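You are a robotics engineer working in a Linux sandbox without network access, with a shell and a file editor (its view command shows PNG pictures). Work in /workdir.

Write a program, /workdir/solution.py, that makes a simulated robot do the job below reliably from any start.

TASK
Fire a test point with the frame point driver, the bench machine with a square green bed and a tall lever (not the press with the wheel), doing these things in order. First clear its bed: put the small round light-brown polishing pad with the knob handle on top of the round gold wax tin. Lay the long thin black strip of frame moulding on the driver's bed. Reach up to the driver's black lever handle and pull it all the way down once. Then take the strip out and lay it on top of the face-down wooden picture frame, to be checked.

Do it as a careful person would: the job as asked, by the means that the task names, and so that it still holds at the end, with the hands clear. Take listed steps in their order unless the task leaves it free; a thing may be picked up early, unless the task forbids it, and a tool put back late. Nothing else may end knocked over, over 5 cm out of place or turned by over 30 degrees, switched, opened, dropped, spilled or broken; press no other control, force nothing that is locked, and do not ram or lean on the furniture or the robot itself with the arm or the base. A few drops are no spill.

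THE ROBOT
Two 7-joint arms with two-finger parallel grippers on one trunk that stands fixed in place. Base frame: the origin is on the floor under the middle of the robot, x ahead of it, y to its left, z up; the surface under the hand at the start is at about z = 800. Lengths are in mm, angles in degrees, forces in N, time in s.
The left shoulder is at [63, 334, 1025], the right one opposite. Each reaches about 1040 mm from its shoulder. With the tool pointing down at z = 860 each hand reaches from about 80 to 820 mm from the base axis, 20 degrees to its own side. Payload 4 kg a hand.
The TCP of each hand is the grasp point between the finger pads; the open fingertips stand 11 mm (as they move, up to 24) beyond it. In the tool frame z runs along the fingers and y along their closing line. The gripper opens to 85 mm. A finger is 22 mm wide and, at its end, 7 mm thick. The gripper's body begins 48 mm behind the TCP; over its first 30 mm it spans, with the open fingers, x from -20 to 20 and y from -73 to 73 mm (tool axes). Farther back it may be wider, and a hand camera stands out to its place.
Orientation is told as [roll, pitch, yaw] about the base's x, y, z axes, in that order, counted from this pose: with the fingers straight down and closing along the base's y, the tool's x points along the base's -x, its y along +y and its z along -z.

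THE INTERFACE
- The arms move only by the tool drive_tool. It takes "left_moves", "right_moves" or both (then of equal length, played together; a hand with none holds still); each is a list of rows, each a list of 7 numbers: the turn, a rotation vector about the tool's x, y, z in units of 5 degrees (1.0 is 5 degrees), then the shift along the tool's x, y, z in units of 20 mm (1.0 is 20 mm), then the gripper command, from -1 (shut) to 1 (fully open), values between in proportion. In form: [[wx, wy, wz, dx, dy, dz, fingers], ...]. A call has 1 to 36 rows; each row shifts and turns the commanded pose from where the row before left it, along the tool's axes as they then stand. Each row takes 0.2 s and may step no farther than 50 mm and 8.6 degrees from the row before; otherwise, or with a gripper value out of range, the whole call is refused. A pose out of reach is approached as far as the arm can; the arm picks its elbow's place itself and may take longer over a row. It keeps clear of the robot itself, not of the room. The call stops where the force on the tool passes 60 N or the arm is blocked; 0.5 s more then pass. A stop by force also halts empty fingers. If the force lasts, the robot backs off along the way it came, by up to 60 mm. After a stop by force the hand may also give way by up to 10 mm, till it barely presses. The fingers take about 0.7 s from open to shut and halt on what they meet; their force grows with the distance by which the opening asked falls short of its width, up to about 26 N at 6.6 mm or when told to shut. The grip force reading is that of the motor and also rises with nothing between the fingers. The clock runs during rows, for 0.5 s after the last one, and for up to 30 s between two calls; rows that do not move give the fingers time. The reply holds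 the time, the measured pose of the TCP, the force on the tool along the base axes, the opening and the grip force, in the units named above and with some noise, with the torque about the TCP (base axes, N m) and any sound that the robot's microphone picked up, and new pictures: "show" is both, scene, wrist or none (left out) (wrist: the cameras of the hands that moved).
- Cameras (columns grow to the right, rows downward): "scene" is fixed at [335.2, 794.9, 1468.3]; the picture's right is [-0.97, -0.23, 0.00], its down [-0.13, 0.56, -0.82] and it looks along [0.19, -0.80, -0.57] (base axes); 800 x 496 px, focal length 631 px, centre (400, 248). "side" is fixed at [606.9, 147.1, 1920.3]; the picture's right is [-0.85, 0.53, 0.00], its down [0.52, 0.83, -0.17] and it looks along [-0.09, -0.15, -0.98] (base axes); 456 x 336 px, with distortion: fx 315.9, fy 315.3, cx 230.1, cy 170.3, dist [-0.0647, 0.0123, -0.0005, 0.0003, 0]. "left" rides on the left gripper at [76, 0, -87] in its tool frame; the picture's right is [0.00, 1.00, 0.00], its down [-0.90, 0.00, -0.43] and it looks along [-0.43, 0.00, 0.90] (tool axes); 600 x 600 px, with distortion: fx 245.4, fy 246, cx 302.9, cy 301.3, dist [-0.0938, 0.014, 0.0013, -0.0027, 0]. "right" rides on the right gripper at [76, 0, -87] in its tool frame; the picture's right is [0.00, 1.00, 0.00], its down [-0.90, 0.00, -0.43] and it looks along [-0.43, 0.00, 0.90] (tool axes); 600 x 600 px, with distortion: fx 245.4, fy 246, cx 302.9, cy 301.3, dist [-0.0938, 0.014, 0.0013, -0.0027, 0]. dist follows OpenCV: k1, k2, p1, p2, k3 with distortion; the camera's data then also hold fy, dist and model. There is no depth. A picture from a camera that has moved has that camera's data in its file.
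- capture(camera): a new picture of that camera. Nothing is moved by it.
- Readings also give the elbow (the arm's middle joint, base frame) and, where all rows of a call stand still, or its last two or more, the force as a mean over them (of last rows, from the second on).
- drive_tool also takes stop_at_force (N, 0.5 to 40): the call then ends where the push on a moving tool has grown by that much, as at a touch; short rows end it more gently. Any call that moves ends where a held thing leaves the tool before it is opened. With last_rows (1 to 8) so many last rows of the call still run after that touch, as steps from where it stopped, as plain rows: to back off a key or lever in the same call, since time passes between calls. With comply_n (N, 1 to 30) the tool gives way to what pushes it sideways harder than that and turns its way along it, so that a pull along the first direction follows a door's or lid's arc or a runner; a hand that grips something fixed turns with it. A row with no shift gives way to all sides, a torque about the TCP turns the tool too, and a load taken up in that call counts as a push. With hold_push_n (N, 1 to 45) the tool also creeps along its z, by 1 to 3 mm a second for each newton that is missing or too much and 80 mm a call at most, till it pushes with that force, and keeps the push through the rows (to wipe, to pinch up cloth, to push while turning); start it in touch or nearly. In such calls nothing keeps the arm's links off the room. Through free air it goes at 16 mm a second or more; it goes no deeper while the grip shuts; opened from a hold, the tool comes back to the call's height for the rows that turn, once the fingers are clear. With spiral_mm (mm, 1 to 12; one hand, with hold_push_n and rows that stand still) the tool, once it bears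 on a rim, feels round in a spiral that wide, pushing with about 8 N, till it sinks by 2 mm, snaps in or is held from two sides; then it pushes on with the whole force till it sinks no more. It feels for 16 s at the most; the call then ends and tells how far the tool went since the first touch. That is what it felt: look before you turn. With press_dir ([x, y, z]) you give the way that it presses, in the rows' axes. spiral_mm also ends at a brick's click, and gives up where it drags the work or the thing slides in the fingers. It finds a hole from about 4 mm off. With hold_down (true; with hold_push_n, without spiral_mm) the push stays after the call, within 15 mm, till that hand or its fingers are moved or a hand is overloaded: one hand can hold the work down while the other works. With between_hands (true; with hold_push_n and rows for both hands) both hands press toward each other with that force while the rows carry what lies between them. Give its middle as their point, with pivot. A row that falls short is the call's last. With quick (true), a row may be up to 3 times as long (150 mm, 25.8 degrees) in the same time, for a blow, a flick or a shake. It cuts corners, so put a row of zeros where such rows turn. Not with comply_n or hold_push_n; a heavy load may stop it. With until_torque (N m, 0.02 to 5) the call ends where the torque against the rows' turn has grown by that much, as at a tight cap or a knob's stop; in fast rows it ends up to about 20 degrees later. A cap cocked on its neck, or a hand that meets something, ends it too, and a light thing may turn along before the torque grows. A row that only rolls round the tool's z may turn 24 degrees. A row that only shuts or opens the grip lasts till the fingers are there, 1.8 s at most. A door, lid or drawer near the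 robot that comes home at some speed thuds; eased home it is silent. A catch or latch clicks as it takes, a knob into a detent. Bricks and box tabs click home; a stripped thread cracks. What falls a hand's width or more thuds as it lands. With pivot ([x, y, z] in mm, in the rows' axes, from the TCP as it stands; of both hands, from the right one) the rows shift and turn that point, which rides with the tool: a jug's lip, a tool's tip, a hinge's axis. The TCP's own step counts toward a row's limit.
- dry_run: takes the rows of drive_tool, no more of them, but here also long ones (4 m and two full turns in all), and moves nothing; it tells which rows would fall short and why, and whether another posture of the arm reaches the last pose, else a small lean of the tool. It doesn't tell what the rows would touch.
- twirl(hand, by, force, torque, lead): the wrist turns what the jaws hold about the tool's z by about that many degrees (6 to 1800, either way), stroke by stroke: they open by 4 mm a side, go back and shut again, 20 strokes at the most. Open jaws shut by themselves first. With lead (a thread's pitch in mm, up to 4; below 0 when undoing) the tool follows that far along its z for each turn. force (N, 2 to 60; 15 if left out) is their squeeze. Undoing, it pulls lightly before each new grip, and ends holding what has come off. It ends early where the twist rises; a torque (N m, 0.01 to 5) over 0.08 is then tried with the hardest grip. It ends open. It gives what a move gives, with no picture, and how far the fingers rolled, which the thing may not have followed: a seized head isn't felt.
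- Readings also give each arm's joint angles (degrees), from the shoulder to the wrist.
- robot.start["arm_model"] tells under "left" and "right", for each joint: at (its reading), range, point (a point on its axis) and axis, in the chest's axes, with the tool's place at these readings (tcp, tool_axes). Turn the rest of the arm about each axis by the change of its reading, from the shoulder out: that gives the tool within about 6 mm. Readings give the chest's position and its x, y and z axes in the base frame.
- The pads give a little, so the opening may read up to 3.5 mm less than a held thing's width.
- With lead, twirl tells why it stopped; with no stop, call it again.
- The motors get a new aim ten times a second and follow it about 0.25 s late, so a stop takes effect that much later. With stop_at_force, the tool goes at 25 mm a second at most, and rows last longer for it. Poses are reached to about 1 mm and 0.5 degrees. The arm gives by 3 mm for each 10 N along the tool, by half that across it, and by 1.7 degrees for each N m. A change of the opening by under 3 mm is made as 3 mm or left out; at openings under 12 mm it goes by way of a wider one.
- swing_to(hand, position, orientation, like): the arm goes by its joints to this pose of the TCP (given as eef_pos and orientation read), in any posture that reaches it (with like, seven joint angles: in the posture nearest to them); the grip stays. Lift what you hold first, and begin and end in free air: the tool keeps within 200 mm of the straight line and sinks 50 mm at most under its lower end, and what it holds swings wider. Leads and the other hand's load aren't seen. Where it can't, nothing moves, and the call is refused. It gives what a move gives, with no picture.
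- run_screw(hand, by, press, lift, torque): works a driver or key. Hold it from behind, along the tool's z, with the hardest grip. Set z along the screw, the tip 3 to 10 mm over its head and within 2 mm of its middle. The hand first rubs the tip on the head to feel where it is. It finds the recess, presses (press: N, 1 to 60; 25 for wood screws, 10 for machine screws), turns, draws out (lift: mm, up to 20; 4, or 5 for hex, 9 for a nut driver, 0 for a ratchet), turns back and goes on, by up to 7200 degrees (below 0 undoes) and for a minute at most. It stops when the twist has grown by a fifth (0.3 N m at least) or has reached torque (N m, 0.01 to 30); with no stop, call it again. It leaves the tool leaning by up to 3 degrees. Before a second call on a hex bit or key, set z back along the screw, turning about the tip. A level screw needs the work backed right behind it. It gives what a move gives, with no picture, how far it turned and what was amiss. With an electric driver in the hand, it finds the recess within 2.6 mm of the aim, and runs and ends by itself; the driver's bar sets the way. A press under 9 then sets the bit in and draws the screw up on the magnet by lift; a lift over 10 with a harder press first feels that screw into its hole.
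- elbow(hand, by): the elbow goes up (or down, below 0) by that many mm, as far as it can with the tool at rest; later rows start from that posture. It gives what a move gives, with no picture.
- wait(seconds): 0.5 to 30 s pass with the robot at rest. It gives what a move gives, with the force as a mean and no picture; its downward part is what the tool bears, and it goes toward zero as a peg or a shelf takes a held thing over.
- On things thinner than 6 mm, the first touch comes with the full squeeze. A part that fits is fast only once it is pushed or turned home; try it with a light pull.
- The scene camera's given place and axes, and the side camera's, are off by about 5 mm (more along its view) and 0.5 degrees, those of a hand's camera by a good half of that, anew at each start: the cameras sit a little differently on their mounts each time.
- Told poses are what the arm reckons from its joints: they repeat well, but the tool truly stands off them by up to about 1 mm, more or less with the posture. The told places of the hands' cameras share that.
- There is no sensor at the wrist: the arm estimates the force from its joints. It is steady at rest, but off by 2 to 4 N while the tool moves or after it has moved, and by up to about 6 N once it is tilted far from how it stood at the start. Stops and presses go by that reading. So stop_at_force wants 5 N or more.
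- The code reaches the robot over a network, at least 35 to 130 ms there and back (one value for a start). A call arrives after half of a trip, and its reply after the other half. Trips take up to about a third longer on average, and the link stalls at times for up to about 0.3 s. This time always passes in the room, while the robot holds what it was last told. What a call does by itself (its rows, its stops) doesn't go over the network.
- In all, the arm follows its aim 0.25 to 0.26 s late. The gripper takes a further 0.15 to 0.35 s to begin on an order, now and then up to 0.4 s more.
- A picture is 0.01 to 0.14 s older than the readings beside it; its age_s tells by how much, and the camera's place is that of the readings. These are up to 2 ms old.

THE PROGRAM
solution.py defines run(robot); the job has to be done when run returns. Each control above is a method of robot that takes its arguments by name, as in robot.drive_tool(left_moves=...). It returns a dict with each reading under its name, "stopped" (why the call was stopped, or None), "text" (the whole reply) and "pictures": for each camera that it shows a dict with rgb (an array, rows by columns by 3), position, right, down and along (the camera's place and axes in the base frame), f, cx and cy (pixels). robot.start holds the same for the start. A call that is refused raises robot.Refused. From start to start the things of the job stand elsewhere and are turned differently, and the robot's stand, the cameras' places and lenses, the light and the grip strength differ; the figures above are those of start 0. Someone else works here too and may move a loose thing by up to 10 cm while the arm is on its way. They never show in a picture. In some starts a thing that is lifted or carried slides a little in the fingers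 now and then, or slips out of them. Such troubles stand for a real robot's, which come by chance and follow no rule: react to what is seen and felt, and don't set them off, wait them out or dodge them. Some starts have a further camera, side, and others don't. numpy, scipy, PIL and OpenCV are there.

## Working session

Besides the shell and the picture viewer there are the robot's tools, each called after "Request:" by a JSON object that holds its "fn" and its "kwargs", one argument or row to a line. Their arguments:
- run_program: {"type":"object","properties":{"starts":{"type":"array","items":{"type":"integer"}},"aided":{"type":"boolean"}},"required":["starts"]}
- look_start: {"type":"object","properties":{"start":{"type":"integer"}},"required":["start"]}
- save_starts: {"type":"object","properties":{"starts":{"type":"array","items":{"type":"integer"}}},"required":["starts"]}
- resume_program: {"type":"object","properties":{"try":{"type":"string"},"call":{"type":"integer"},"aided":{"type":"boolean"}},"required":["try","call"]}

Start 0 reads:
time_s: 0.0
left_eef_pos: [359.3, 111.0, 1268.4]
left_orientation: [0.0, 0.0, 0.0]
left_contact_force: [0.0, 0.0, 0.0]
left_ft_torque: [0.0, 0.0, 0.0]
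left_finger_gap: 85.2
left_finger_force: 0.1
left_joint angles: [36.1, 12.4, 0.2, 50.7, 0.0, 116.9, 144.0]
left_elbow: [135.9, 281.1, 1436.1]
right_eef_pos: [339.5, -162.1, 1268.4]
right_orientation: [0.1, -0.1, 0.0]
right_contact_force: [0.0, 0.0, 0.0]
right_ft_torque: [0.0, 0.0, 0.0]
right_finger_gap: 85.2
right_finger_force: 0.0
right_joint angles: [24.5, 5.9, -7.5, 58.8, 0.8, 115.2, 148.4]
right_elbow: [100.9, -316.9, 1443.0]
chest position: [-0.2, 0.0, 1025.0]
chest axes: [[1.0, 0.0, 0.0], [0.0, 1.0, 0.0], [0.0, 0.0, 1.0]]
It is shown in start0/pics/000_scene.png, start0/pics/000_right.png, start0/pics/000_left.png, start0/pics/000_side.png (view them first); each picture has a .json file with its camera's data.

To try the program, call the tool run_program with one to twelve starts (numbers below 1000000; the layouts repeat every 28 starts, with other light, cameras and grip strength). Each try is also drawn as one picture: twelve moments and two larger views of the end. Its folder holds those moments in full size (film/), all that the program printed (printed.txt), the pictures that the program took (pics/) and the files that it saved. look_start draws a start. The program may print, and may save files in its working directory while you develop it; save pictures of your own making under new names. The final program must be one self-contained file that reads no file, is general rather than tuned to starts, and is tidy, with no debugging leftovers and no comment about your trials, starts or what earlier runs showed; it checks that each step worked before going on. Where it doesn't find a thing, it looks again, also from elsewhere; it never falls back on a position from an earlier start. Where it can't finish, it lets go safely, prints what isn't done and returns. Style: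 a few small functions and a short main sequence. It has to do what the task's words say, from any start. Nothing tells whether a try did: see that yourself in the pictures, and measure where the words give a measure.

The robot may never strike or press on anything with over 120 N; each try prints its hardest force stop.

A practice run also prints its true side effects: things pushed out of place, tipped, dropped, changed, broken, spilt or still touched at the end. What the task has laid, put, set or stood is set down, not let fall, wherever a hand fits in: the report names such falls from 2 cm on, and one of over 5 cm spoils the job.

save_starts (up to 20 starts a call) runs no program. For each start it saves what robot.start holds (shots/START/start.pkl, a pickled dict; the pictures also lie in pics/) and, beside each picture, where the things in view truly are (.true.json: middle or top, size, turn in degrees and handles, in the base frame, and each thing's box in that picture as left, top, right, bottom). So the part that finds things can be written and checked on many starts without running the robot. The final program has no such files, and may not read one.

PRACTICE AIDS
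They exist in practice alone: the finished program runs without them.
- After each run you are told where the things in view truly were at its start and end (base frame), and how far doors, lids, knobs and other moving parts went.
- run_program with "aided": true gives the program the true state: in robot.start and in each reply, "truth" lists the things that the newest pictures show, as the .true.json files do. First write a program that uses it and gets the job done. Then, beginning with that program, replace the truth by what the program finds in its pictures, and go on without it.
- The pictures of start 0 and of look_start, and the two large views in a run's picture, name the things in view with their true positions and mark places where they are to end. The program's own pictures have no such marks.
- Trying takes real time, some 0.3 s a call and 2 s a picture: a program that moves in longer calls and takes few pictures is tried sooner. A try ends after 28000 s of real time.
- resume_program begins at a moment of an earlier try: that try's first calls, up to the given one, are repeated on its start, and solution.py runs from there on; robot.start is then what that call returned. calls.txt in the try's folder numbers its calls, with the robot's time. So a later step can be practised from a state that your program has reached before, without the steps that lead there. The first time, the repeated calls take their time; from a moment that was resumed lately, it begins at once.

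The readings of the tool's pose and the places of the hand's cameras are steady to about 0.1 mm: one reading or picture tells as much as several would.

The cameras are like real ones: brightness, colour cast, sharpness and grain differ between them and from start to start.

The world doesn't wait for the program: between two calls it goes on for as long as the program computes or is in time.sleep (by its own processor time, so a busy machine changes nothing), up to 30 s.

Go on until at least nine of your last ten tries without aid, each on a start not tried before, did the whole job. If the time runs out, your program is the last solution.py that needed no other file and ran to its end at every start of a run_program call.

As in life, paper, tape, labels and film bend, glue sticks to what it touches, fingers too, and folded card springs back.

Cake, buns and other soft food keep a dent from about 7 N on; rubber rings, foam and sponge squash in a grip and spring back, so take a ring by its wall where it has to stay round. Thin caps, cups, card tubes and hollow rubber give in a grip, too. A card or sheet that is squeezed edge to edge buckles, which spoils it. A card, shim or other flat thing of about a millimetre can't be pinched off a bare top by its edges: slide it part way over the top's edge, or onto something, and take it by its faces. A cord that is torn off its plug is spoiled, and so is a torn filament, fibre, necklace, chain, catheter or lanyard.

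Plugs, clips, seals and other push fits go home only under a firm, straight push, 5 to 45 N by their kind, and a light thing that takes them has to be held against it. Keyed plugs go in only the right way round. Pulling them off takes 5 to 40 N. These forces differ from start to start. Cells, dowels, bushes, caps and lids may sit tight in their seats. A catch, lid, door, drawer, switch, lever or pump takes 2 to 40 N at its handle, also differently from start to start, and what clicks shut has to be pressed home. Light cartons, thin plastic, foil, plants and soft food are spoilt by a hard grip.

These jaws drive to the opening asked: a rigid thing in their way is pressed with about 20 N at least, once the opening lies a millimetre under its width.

```bash
cd /workdir; ls -laR . | head -50; cat start0/pics/*.json; nproc; free -g; python3 -c "import cv2,scipy,numpy,sys;print(cv2.__version__,scipy.__version__,numpy.__version__,sys.version)"; pip list 2>/dev/null
```

```text
.:
total 16
drwxr-xr-x  4 agent agent 4096 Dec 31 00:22 .
drwxr-xr-x 22 root  root  4096 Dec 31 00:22 ..
drwxr-xr-x  2 agent agent 4096 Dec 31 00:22 pics
drwxr-xr-x  3 agent agent 4096 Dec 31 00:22 start0

./pics:
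total 8
drwxr-xr-x 2 agent agent 4096 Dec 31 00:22 .
drwxr-xr-x 4 agent agent 4096 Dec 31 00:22 ..

./start0:
total 12
drwxr-xr-x 3 agent agent 4096 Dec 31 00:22 .
drwxr-xr-x 4 agent agent 4096 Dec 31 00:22 ..
drwxr-xr-x 2 agent agent 4096 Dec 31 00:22 pics

./start0/pics:
total 1772
drwxr-xr-x 2 agent agent   4096 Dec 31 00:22 .
drwxr-xr-x 3 agent agent   4096 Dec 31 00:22 ..
-rw-r--r-- 1 agent agent    269 Jan  1  1970 000_left.json
-rw-r--r-- 1 agent agent 448255 Jan  1  1970 000_left.png
-rw-r--r-- 1 agent agent    272 Jan  1  1970 000_right.json
-rw-r--r-- 1 agent agent 509665 Jan  1  1970 000_right.png
-rw-r--r-- 1 agent agent    196 Jan  1  1970 000_scene.json
-rw-r--r-- 1 agent agent 592188 Jan  1  1970 000_scene.png
-rw-r--r-- 1 agent agent    275 Jan  1  1970 000_side.json
-rw-r--r-- 1 agent agent 231496 Jan  1  1970 000_side.png
{"position": [282.4, 110.8, 1354.3], "right": [0.0002, 1.0, 0.0006], "down": [0.902, -0.0005, 0.4318], "along": [0.4318, 0.0005, -0.902], "f": 245.4, "cx": 302.9, "cy": 301.3, "fy": 246.0, "dist": [-0.0938, 0.014, 0.0013, -0.0027, 0], "model": "radial", "age_s": 0.039}{"position": [263.0, -162.3, 1355.7], "right": [-0.0001, 1.0, 0.0021], "down": [0.9016, -0.0008, 0.4325], "along": [0.4325, 0.002, -0.9016], "f": 245.4, "cx": 302.9, "cy": 301.3, "fy": 246.0, "dist": [-0.0938, 0.014, 0.0013, -0.0027, 0], "model": "radial", "age_s": 0.032}{"position": [335.2, 794.9, 1468.3], "right": [-0.9726, -0.2324, 0.0], "down": [-0.1336, 0.5593, -0.8182], "along": [0.1902, -0.7958, -0.575], "f": 630.7, "cx": 400.0, "cy": 248.0, "age_s": 0.034}{"position": [606.9, 147.1, 1920.3], "right": [-0.8479, 0.5302, 0.0], "down": [0.5222, 0.8349, -0.1738], "along": [-0.0922, -0.1474, -0.9848], "f": 315.9, "cx": 230.1, "cy": 170.3, "fy": 315.3, "dist": [-0.0647,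 0.0123, -0.0005, 0.0003, 0], "model": "radial", "age_s": 0.046}2
               total        used        free      shared  buff/cache   available
Mem:               3           0           3           0           0           3
Swap:              0           0           0
4.12.0 1.16.1 2.3.5 3.13.15 (main, Aug  5 2026, 12:25:43) [GCC 15.3.0]
```

View /workdir/start0/pics/000_scene.png

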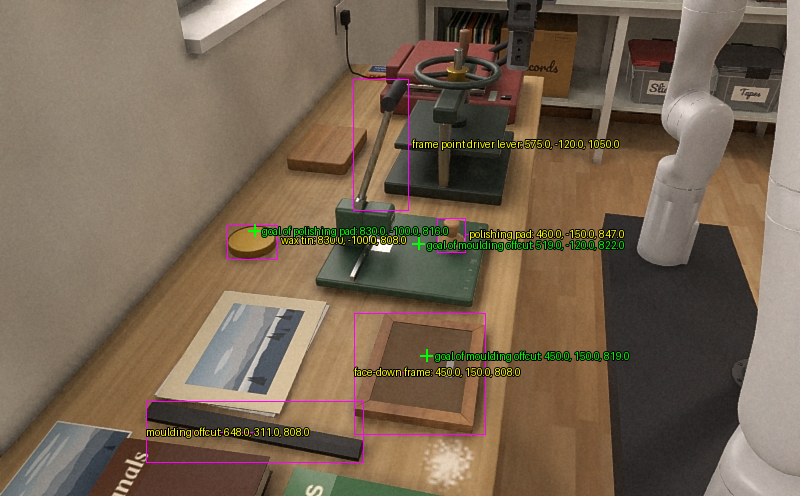

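View /workdir/start0/pics/000_right.png

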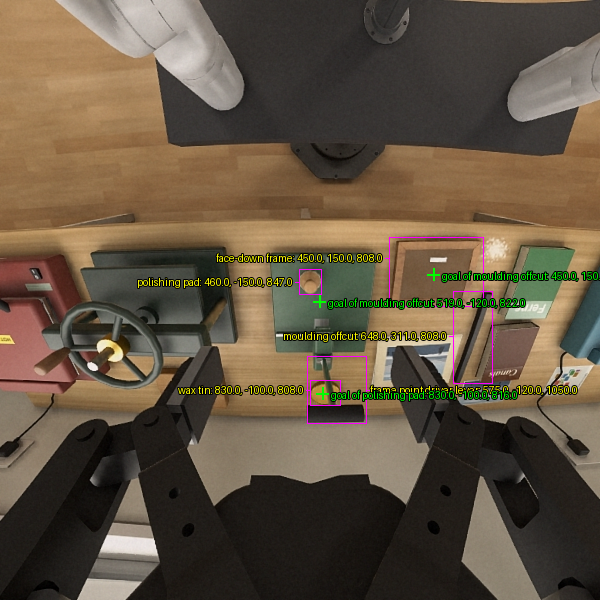

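View /workdir/start0/pics/000_left.png

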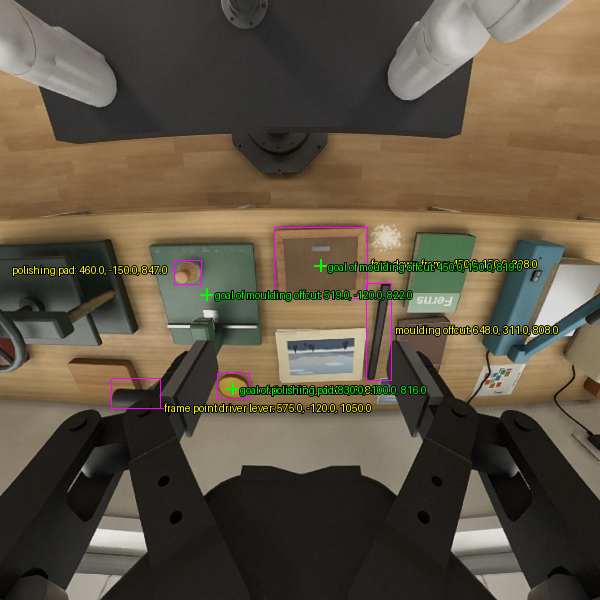

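View /workdir/start0/pics/000_side.png

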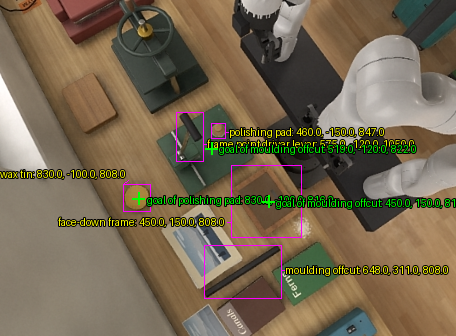

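Request:
{"fn": "save_starts", "kwargs": {
  "starts": [0,1,2,3,4,5,6,7,8,9,10,11,12,13,14,15,16,17,18,19]
}}

```text
shots/0: start.pkl, pics/000_scene.true.json, pics/000_right.true.json, pics/000_left.true.json, pics/000_side.true.json
shots/1: start.pkl, pics/000_scene.true.json, pics/000_right.true.json, pics/000_left.true.json, pics/000_side.true.json
shots/2: start.pkl, pics/000_scene.true.json, pics/000_right.true.json, pics/000_left.true.json, pics/000_side.true.json
shots/3: start.pkl, pics/000_scene.true.json, pics/000_right.true.json, pics/000_left.true.json, pics/000_side.true.json
shots/4: start.pkl, pics/000_scene.true.json, pics/000_right.true.json, pics/000_left.true.json, pics/000_side.true.json
shots/5: start.pkl, pics/000_scene.true.json, pics/000_right.true.json, pics/000_left.true.json, pics/000_side.true.json
shots/6: start.pkl, pics/000_scene.true.json, pics/000_right.true.json, pics/000_left.true.json, pics/000_side.true.json
shots/7: start.pkl, pics/000_scene.true.json, pics/000_right.true.json, pics/000_left.true.json, pics/000_side.true.json
shots/8: start.pkl, pics/000_scene.true.json, pics/000_right.true.json, pics/000_left.true.json, pics/000_side.true.json
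shots/9: start.pkl, pics/000_scene.true.json, pics/000_right.true.json, pics/000_left.true.json, pics/000_side.true.json
shots/10: start.pkl, pics/000_scene.true.json, pics/000_right.true.json, pics/000_left.true.json, pics/000_side.true.json
shots/11: start.pkl, pics/000_scene.true.json, pics/000_right.true.json, pics/000_left.true.json, pics/000_side.true.json
shots/12: start.pkl, pics/000_scene.true.json, pics/000_right.true.json, pics/000_left.true.json, pics/000_side.true.json
shots/13: start.pkl, pics/000_scene.true.json, pics/000_right.true.json, pics/000_left.true.json, pics/000_side.true.json
shots/14: start.pkl, pics/000_scene.true.json, pics/000_right.true.json, pics/000_left.true.json, pics/000_side.true.json
shots/15: start.pkl, pics/000_scene.true.json, pics/000_right.true.json, pics/000_left.true.json, pics/000_side.true.json
shots/16: start.pkl, pics/000_scene.true.json, pics/000_right.true.json, pics/000_left.true.json, pics/000_side.true.json
shots/17: start.pkl, pics/000_scene.true.json, pics/000_right.true.json, pics/000_left.true.json, pics/000_side.true.json
shots/18: start.pkl, pics/000_scene.true.json, pics/000_right.true.json, pics/000_left.true.json, pics/000_side.true.json
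shots/19: start.pkl, pics/000_scene.true.json, pics/000_right.true.json, pics/000_left.true.json, pics/000_side.true.json
```

Request:
{"fn": "save_starts", "kwargs": {
  "starts": [20,21,22,23,24,25,26,27,28,29,30,31,32,33,34,35,36,37,38,39]
}}

```text
shots/20: start.pkl, pics/000_scene.true.json, pics/000_right.true.json, pics/000_left.true.json, pics/000_side.true.json
shots/21: start.pkl, pics/000_scene.true.json, pics/000_right.true.json, pics/000_left.true.json, pics/000_side.true.json
shots/22: start.pkl, pics/000_scene.true.json, pics/000_right.true.json, pics/000_left.true.json, pics/000_side.true.json
shots/23: start.pkl, pics/000_scene.true.json, pics/000_right.true.json, pics/000_left.true.json, pics/000_side.true.json
shots/24: start.pkl, pics/000_scene.true.json, pics/000_right.true.json, pics/000_left.true.json, pics/000_side.true.json
shots/25: start.pkl, pics/000_scene.true.json, pics/000_right.true.json, pics/000_left.true.json, pics/000_side.true.json
shots/26: start.pkl, pics/000_scene.true.json, pics/000_right.true.json, pics/000_left.true.json, pics/000_side.true.json
shots/27: start.pkl, pics/000_scene.true.json, pics/000_right.true.json, pics/000_left.true.json, pics/000_side.true.json
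shots/28: start.pkl, pics/000_scene.true.json, pics/000_right.true.json, pics/000_left.true.json, pics/000_side.true.json
shots/29: start.pkl, pics/000_scene.true.json, pics/000_right.true.json, pics/000_left.true.json, pics/000_side.true.json
shots/30: start.pkl, pics/000_scene.true.json, pics/000_right.true.json, pics/000_left.true.json, pics/000_side.true.json
shots/31: start.pkl, pics/000_scene.true.json, pics/000_right.true.json, pics/000_left.true.json, pics/000_side.true.json
shots/32: start.pkl, pics/000_scene.true.json, pics/000_right.true.json, pics/000_left.true.json, pics/000_side.true.json
shots/33: start.pkl, pics/000_scene.true.json, pics/000_right.true.json, pics/000_left.true.json, pics/000_side.true.json
shots/34: start.pkl, pics/000_scene.true.json, pics/000_right.true.json, pics/000_left.true.json, pics/000_side.true.json
shots/35: start.pkl, pics/000_scene.true.json, pics/000_right.true.json, pics/000_left.true.json, pics/000_side.true.json
shots/36: start.pkl, pics/000_scene.true.json, pics/000_right.true.json, pics/000_left.true.json, pics/000_side.true.json
shots/37: start.pkl, pics/000_scene.true.json, pics/000_right.true.json, pics/000_left.true.json, pics/000_side.true.json
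shots/38: start.pkl, pics/000_scene.true.json, pics/000_right.true.json, pics/000_left.true.json, pics/000_side.true.json
shots/39: start.pkl, pics/000_scene.true.json, pics/000_right.true.json, pics/000_left.true.json, pics/000_side.true.json
```

```bash
cd /workdir; ls -R shots/0; cat shots/0/pics/000_scene.true.json; echo; python3 -c "
import pickle
s=pickle.load(open('shots/0/start.pkl','rb'))
for k,v in s.items():
    if k=='pictures':
        for c,p in v.items(): print(c,{a:(b if a!='rgb' else b.shape) for a,b in p.items()})
    else: print(k,repr(v))
"
```

```text
shots/0:
pics
start.pkl

shots/0/pics:
000_left.json
000_left.png
000_left.true.json
000_right.json
000_right.png
000_right.true.json
000_scene.json
000_scene.png
000_scene.true.json
000_side.json
000_side.png
000_side.true.json
{"time_s": 0.0, "things": [{"name": "polishing pad", "centre": [460.0, -150.0, 847.0], "size": [50.0, 50.0, 50.0], "yaw": 90.0, "tilt": 0, "foot_top_z": [822.0, 872.0], "box": [437, 218, 465, 252]}, {"name": "wax tin", "centre": [830.0, -100.0, 808.0], "size": [90.0, 90.0, 16.0], "yaw": 90.0, "tilt": 0, "foot_top_z": [800.0, 816.0], "box": [227, 225, 277, 259]}, {"name": "moulding offcut", "centre": [648.0, 311.0, 808.0], "size": [22.0, 297.0, 16.0], "yaw": 90.0, "tilt": 0, "foot_top_z": [800.0, 816.0], "box": [146, 401, 363, 462]}, {"name": "frame point driver bed", "top": [519.0, -120.0, 822.0], "size": [240.0, 168.0], "yaw": -90.0}, {"name": "frame point driver lever", "centre": [575.0, -120.0, 1050.0], "handles": [[555.0, -120.0, 1111.0]], "moves": "turns", "axis": [0.0, -1.0, 0.0], "pivot": [620.0, -120.0, 911.0], "now": -0.0, "shut_open": [0.0, 62.0], "box": [353, 79, 408, 210]}, {"name": "face-down frame", "centre": [450.0, 150.0, 808.0], "size": [200.0, 160.0, 16.0], "yaw":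 -88.0, "tilt": 0, "foot_top_z": [800.0, 816.0], "box": [354, 313, 485, 434]}]}
stopped None
text 'time_s: 0.0\nleft_eef_pos: [359.3, 111.0, 1268.4]\nleft_orientation: [0.0, 0.0, 0.0]\nleft_contact_force: [0.0, 0.0, 0.0]\nleft_ft_torque: [0.0, 0.0, 0.0]\nleft_finger_gap: 85.2\nleft_finger_force: 0.1\nleft_joint angles: [36.1, 12.4, 0.2, 50.7, 0.0, 116.9, 144.0]\nleft_elbow: [135.9, 281.1, 1436.1]\nright_eef_pos: [339.5, -162.1, 1268.4]\nright_orientation: [0.1, -0.1, 0.0]\nright_contact_force: [0.0, 0.0, 0.0]\nright_ft_torque: [0.0, 0.0, 0.0]\nright_finger_gap: 85.2\nright_finger_force: 0.0\nright_joint angles: [24.5, 5.9, -7.5, 58.8, 0.8, 115.2, 148.4]\nright_elbow: [100.9, -316.9, 1443.0]\nchest position: [-0.2, 0.0, 1025.0]\nchest axes: [[1.0, 0.0, 0.0], [0.0, 1.0, 0.0], [0.0, 0.0, 1.0]]'
time_s 0.0
left_eef_pos [359.3, 111.0, 1268.4]
left_orientation [0.0, 0.0, 0.0]
left_contact_force [0.0, 0.0, 0.0]
left_ft_torque [0.0, 0.0, 0.0]
left_finger_gap 85.2
left_finger_force 0.1
left_joint angles [36.1, 12.4, 0.2, 50.7, 0.0, 116.9, 144.0]
left_elbow [135.9, 281.1, 1436.1]
right_eef_pos [339.5, -162.1, 1268.4]
right_orientation [0.1, -0.1, 0.0]
right_contact_force [0.0, 0.0, 0.0]
right_ft_torque [0.0, 0.0, 0.0]
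right_finger_gap 85.2
right_finger_force 0.0
right_joint angles [24.5, 5.9, -7.5, 58.8, 0.8, 115.2, 148.4]
right_elbow [100.9, -316.9, 1443.0]
chest position [-0.2, 0.0, 1025.0]
chest axes [[1.0, 0.0, 0.0], [0.0, 1.0, 0.0], [0.0, 0.0, 1.0]]
scene {'position': array([ 335.2,  794.9, 1468.3]), 'right': array([-0.9726, -0.2324,  0.    ]), 'down': array([-0.1336,  0.5593, -0.8182]), 'along': array([ 0.1902, -0.7958, -0.575 ]), 'f': 630.7, 'cx': 400.0, 'cy': 248.0, 'age_s': 0.034, 'rgb': (496, 800, 3)}
right {'position': array([ 263. , -162.3, 1355.7]), 'right': array([-1.0e-04,  1.0e+00,  2.1e-03]), 'down': array([ 9.016e-01, -8.000e-04,  4.325e-01]), 'along': array([ 0.4325,  0.002 , -0.9016]), 'f': 245.4, 'cx': 302.9, 'cy': 301.3, 'fy': 246.0, 'dist': array([-0.0938,  0.014 ,  0.0013, -0.0027,  0.    ]), 'model': 'radial', 'age_s': 0.032, 'rgb': (600, 600, 3)}
left {'position': array([ 282.4,  110.8, 1354.3]), 'right': array([2.e-04, 1.e+00, 6.e-04]), 'down': array([ 9.020e-01, -5.000e-04,  4.318e-01]), 'along': array([ 4.318e-01,  5.000e-04, -9.020e-01]), 'f': 245.4, 'cx': 302.9, 'cy': 301.3, 'fy': 246.0, 'dist': array([-0.0938,  0.014 ,  0.0013, -0.0027,  0.    ]), 'model': 'radial', 'age_s': 0.039, 'rgb': (600, 600, 3)}
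side {'position': array([ 606.9,  147.1, 1920.3]), 'right': array([-0.8479,  0.5302,  0.    ]), 'down': array([ 0.5222,  0.8349, -0.1738]), 'along': array([-0.0922, -0.1474, -0.9848]), 'f': 315.9, 'cx': 230.1, 'cy': 170.3, 'fy': 315.3, 'dist': array([-0.0647,  0.0123, -0.0005,  0.0003,  0.    ]), 'model': 'radial', 'age_s': 0.046, 'rgb': (336, 456, 3)}
arm_model {'left': {'at': [36.12, 12.44, 0.2, 50.68, -0.03, 116.87, 144.03], 'range': [[-175.0, 175.0], [-126.0, 126.0], [-175.0, 175.0], [2.0, 145.0], [-175.0, 175.0], [-117.0, 117.0], [-175.0, 175.0]], 'point': [[60.0, 330.0, -128.4], [63.2, 334.3, 0.0], [103.5, 312.8, 205.4], [136.4, 280.9, 410.9], [283.1, 166.6, 505.1], [359.5, 111.0, 553.0], [359.5, 110.9, 385.6]], 'axis': [[0.0, 0.0, -1.0], [0.5895, 0.8078, 0.0], [0.174, -0.1269, 0.9765], [0.5867, 0.8098, 0.0008], [0.7221, -0.5236, 0.4522], [0.5869, 0.8097, 0.0003], [0.0004, 0.0001, -1.0]], 'slides': [False, False, False, False, False, False, False], 'tcp': [359.6, 110.9, 243.5], 'tool_axes': [[-1.0, -0.0006, -0.0004], [-0.0006, 1.0, 0.0001], [0.0004, 0.0001, -1.0]]}, 'right': {'at': [24.53, 5.9, -7.55, 58.8, 0.82, 115.24, 148.36], 'range': [[-175.0, 175.0], [-126.0, 126.0], [-175.0, 175.0], [2.0, 145.0], [-175.0, 175.0], [-117.0, 117.0], [-175.0, 175.0]], 'point': [[60.0, -330.0, -128.4], [62.2, -334.9, 0.0], [84.6, -331.7, 209.3], [100.9, -317.3, 418.6], [257.8, -213.0, 507.9], [339.2, -162.6, 553.3], [339.3, -162.2, 385.8]], 'axis': [[0.0, 0.0, 1.0], [-0.4151, 0.9098, 0.0], [-0.0936, -0.0427, -0.9947], [-0.5304, 0.8476, 0.0135], [-0.7692, -0.4745, -0.4281], [-0.5252, 0.851, 0.0006], [-0.0013, -0.0015, 1.0]], 'slides': [False, False, False, False, False, False, False], 'tcp': [339.5, -162.0, 243.8], 'tool_axes': [[-1.0, -0.0008, -0.0013], [-0.0008, 1.0, 0.0015], [0.0013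, 0.0015, -1.0]]}}
```

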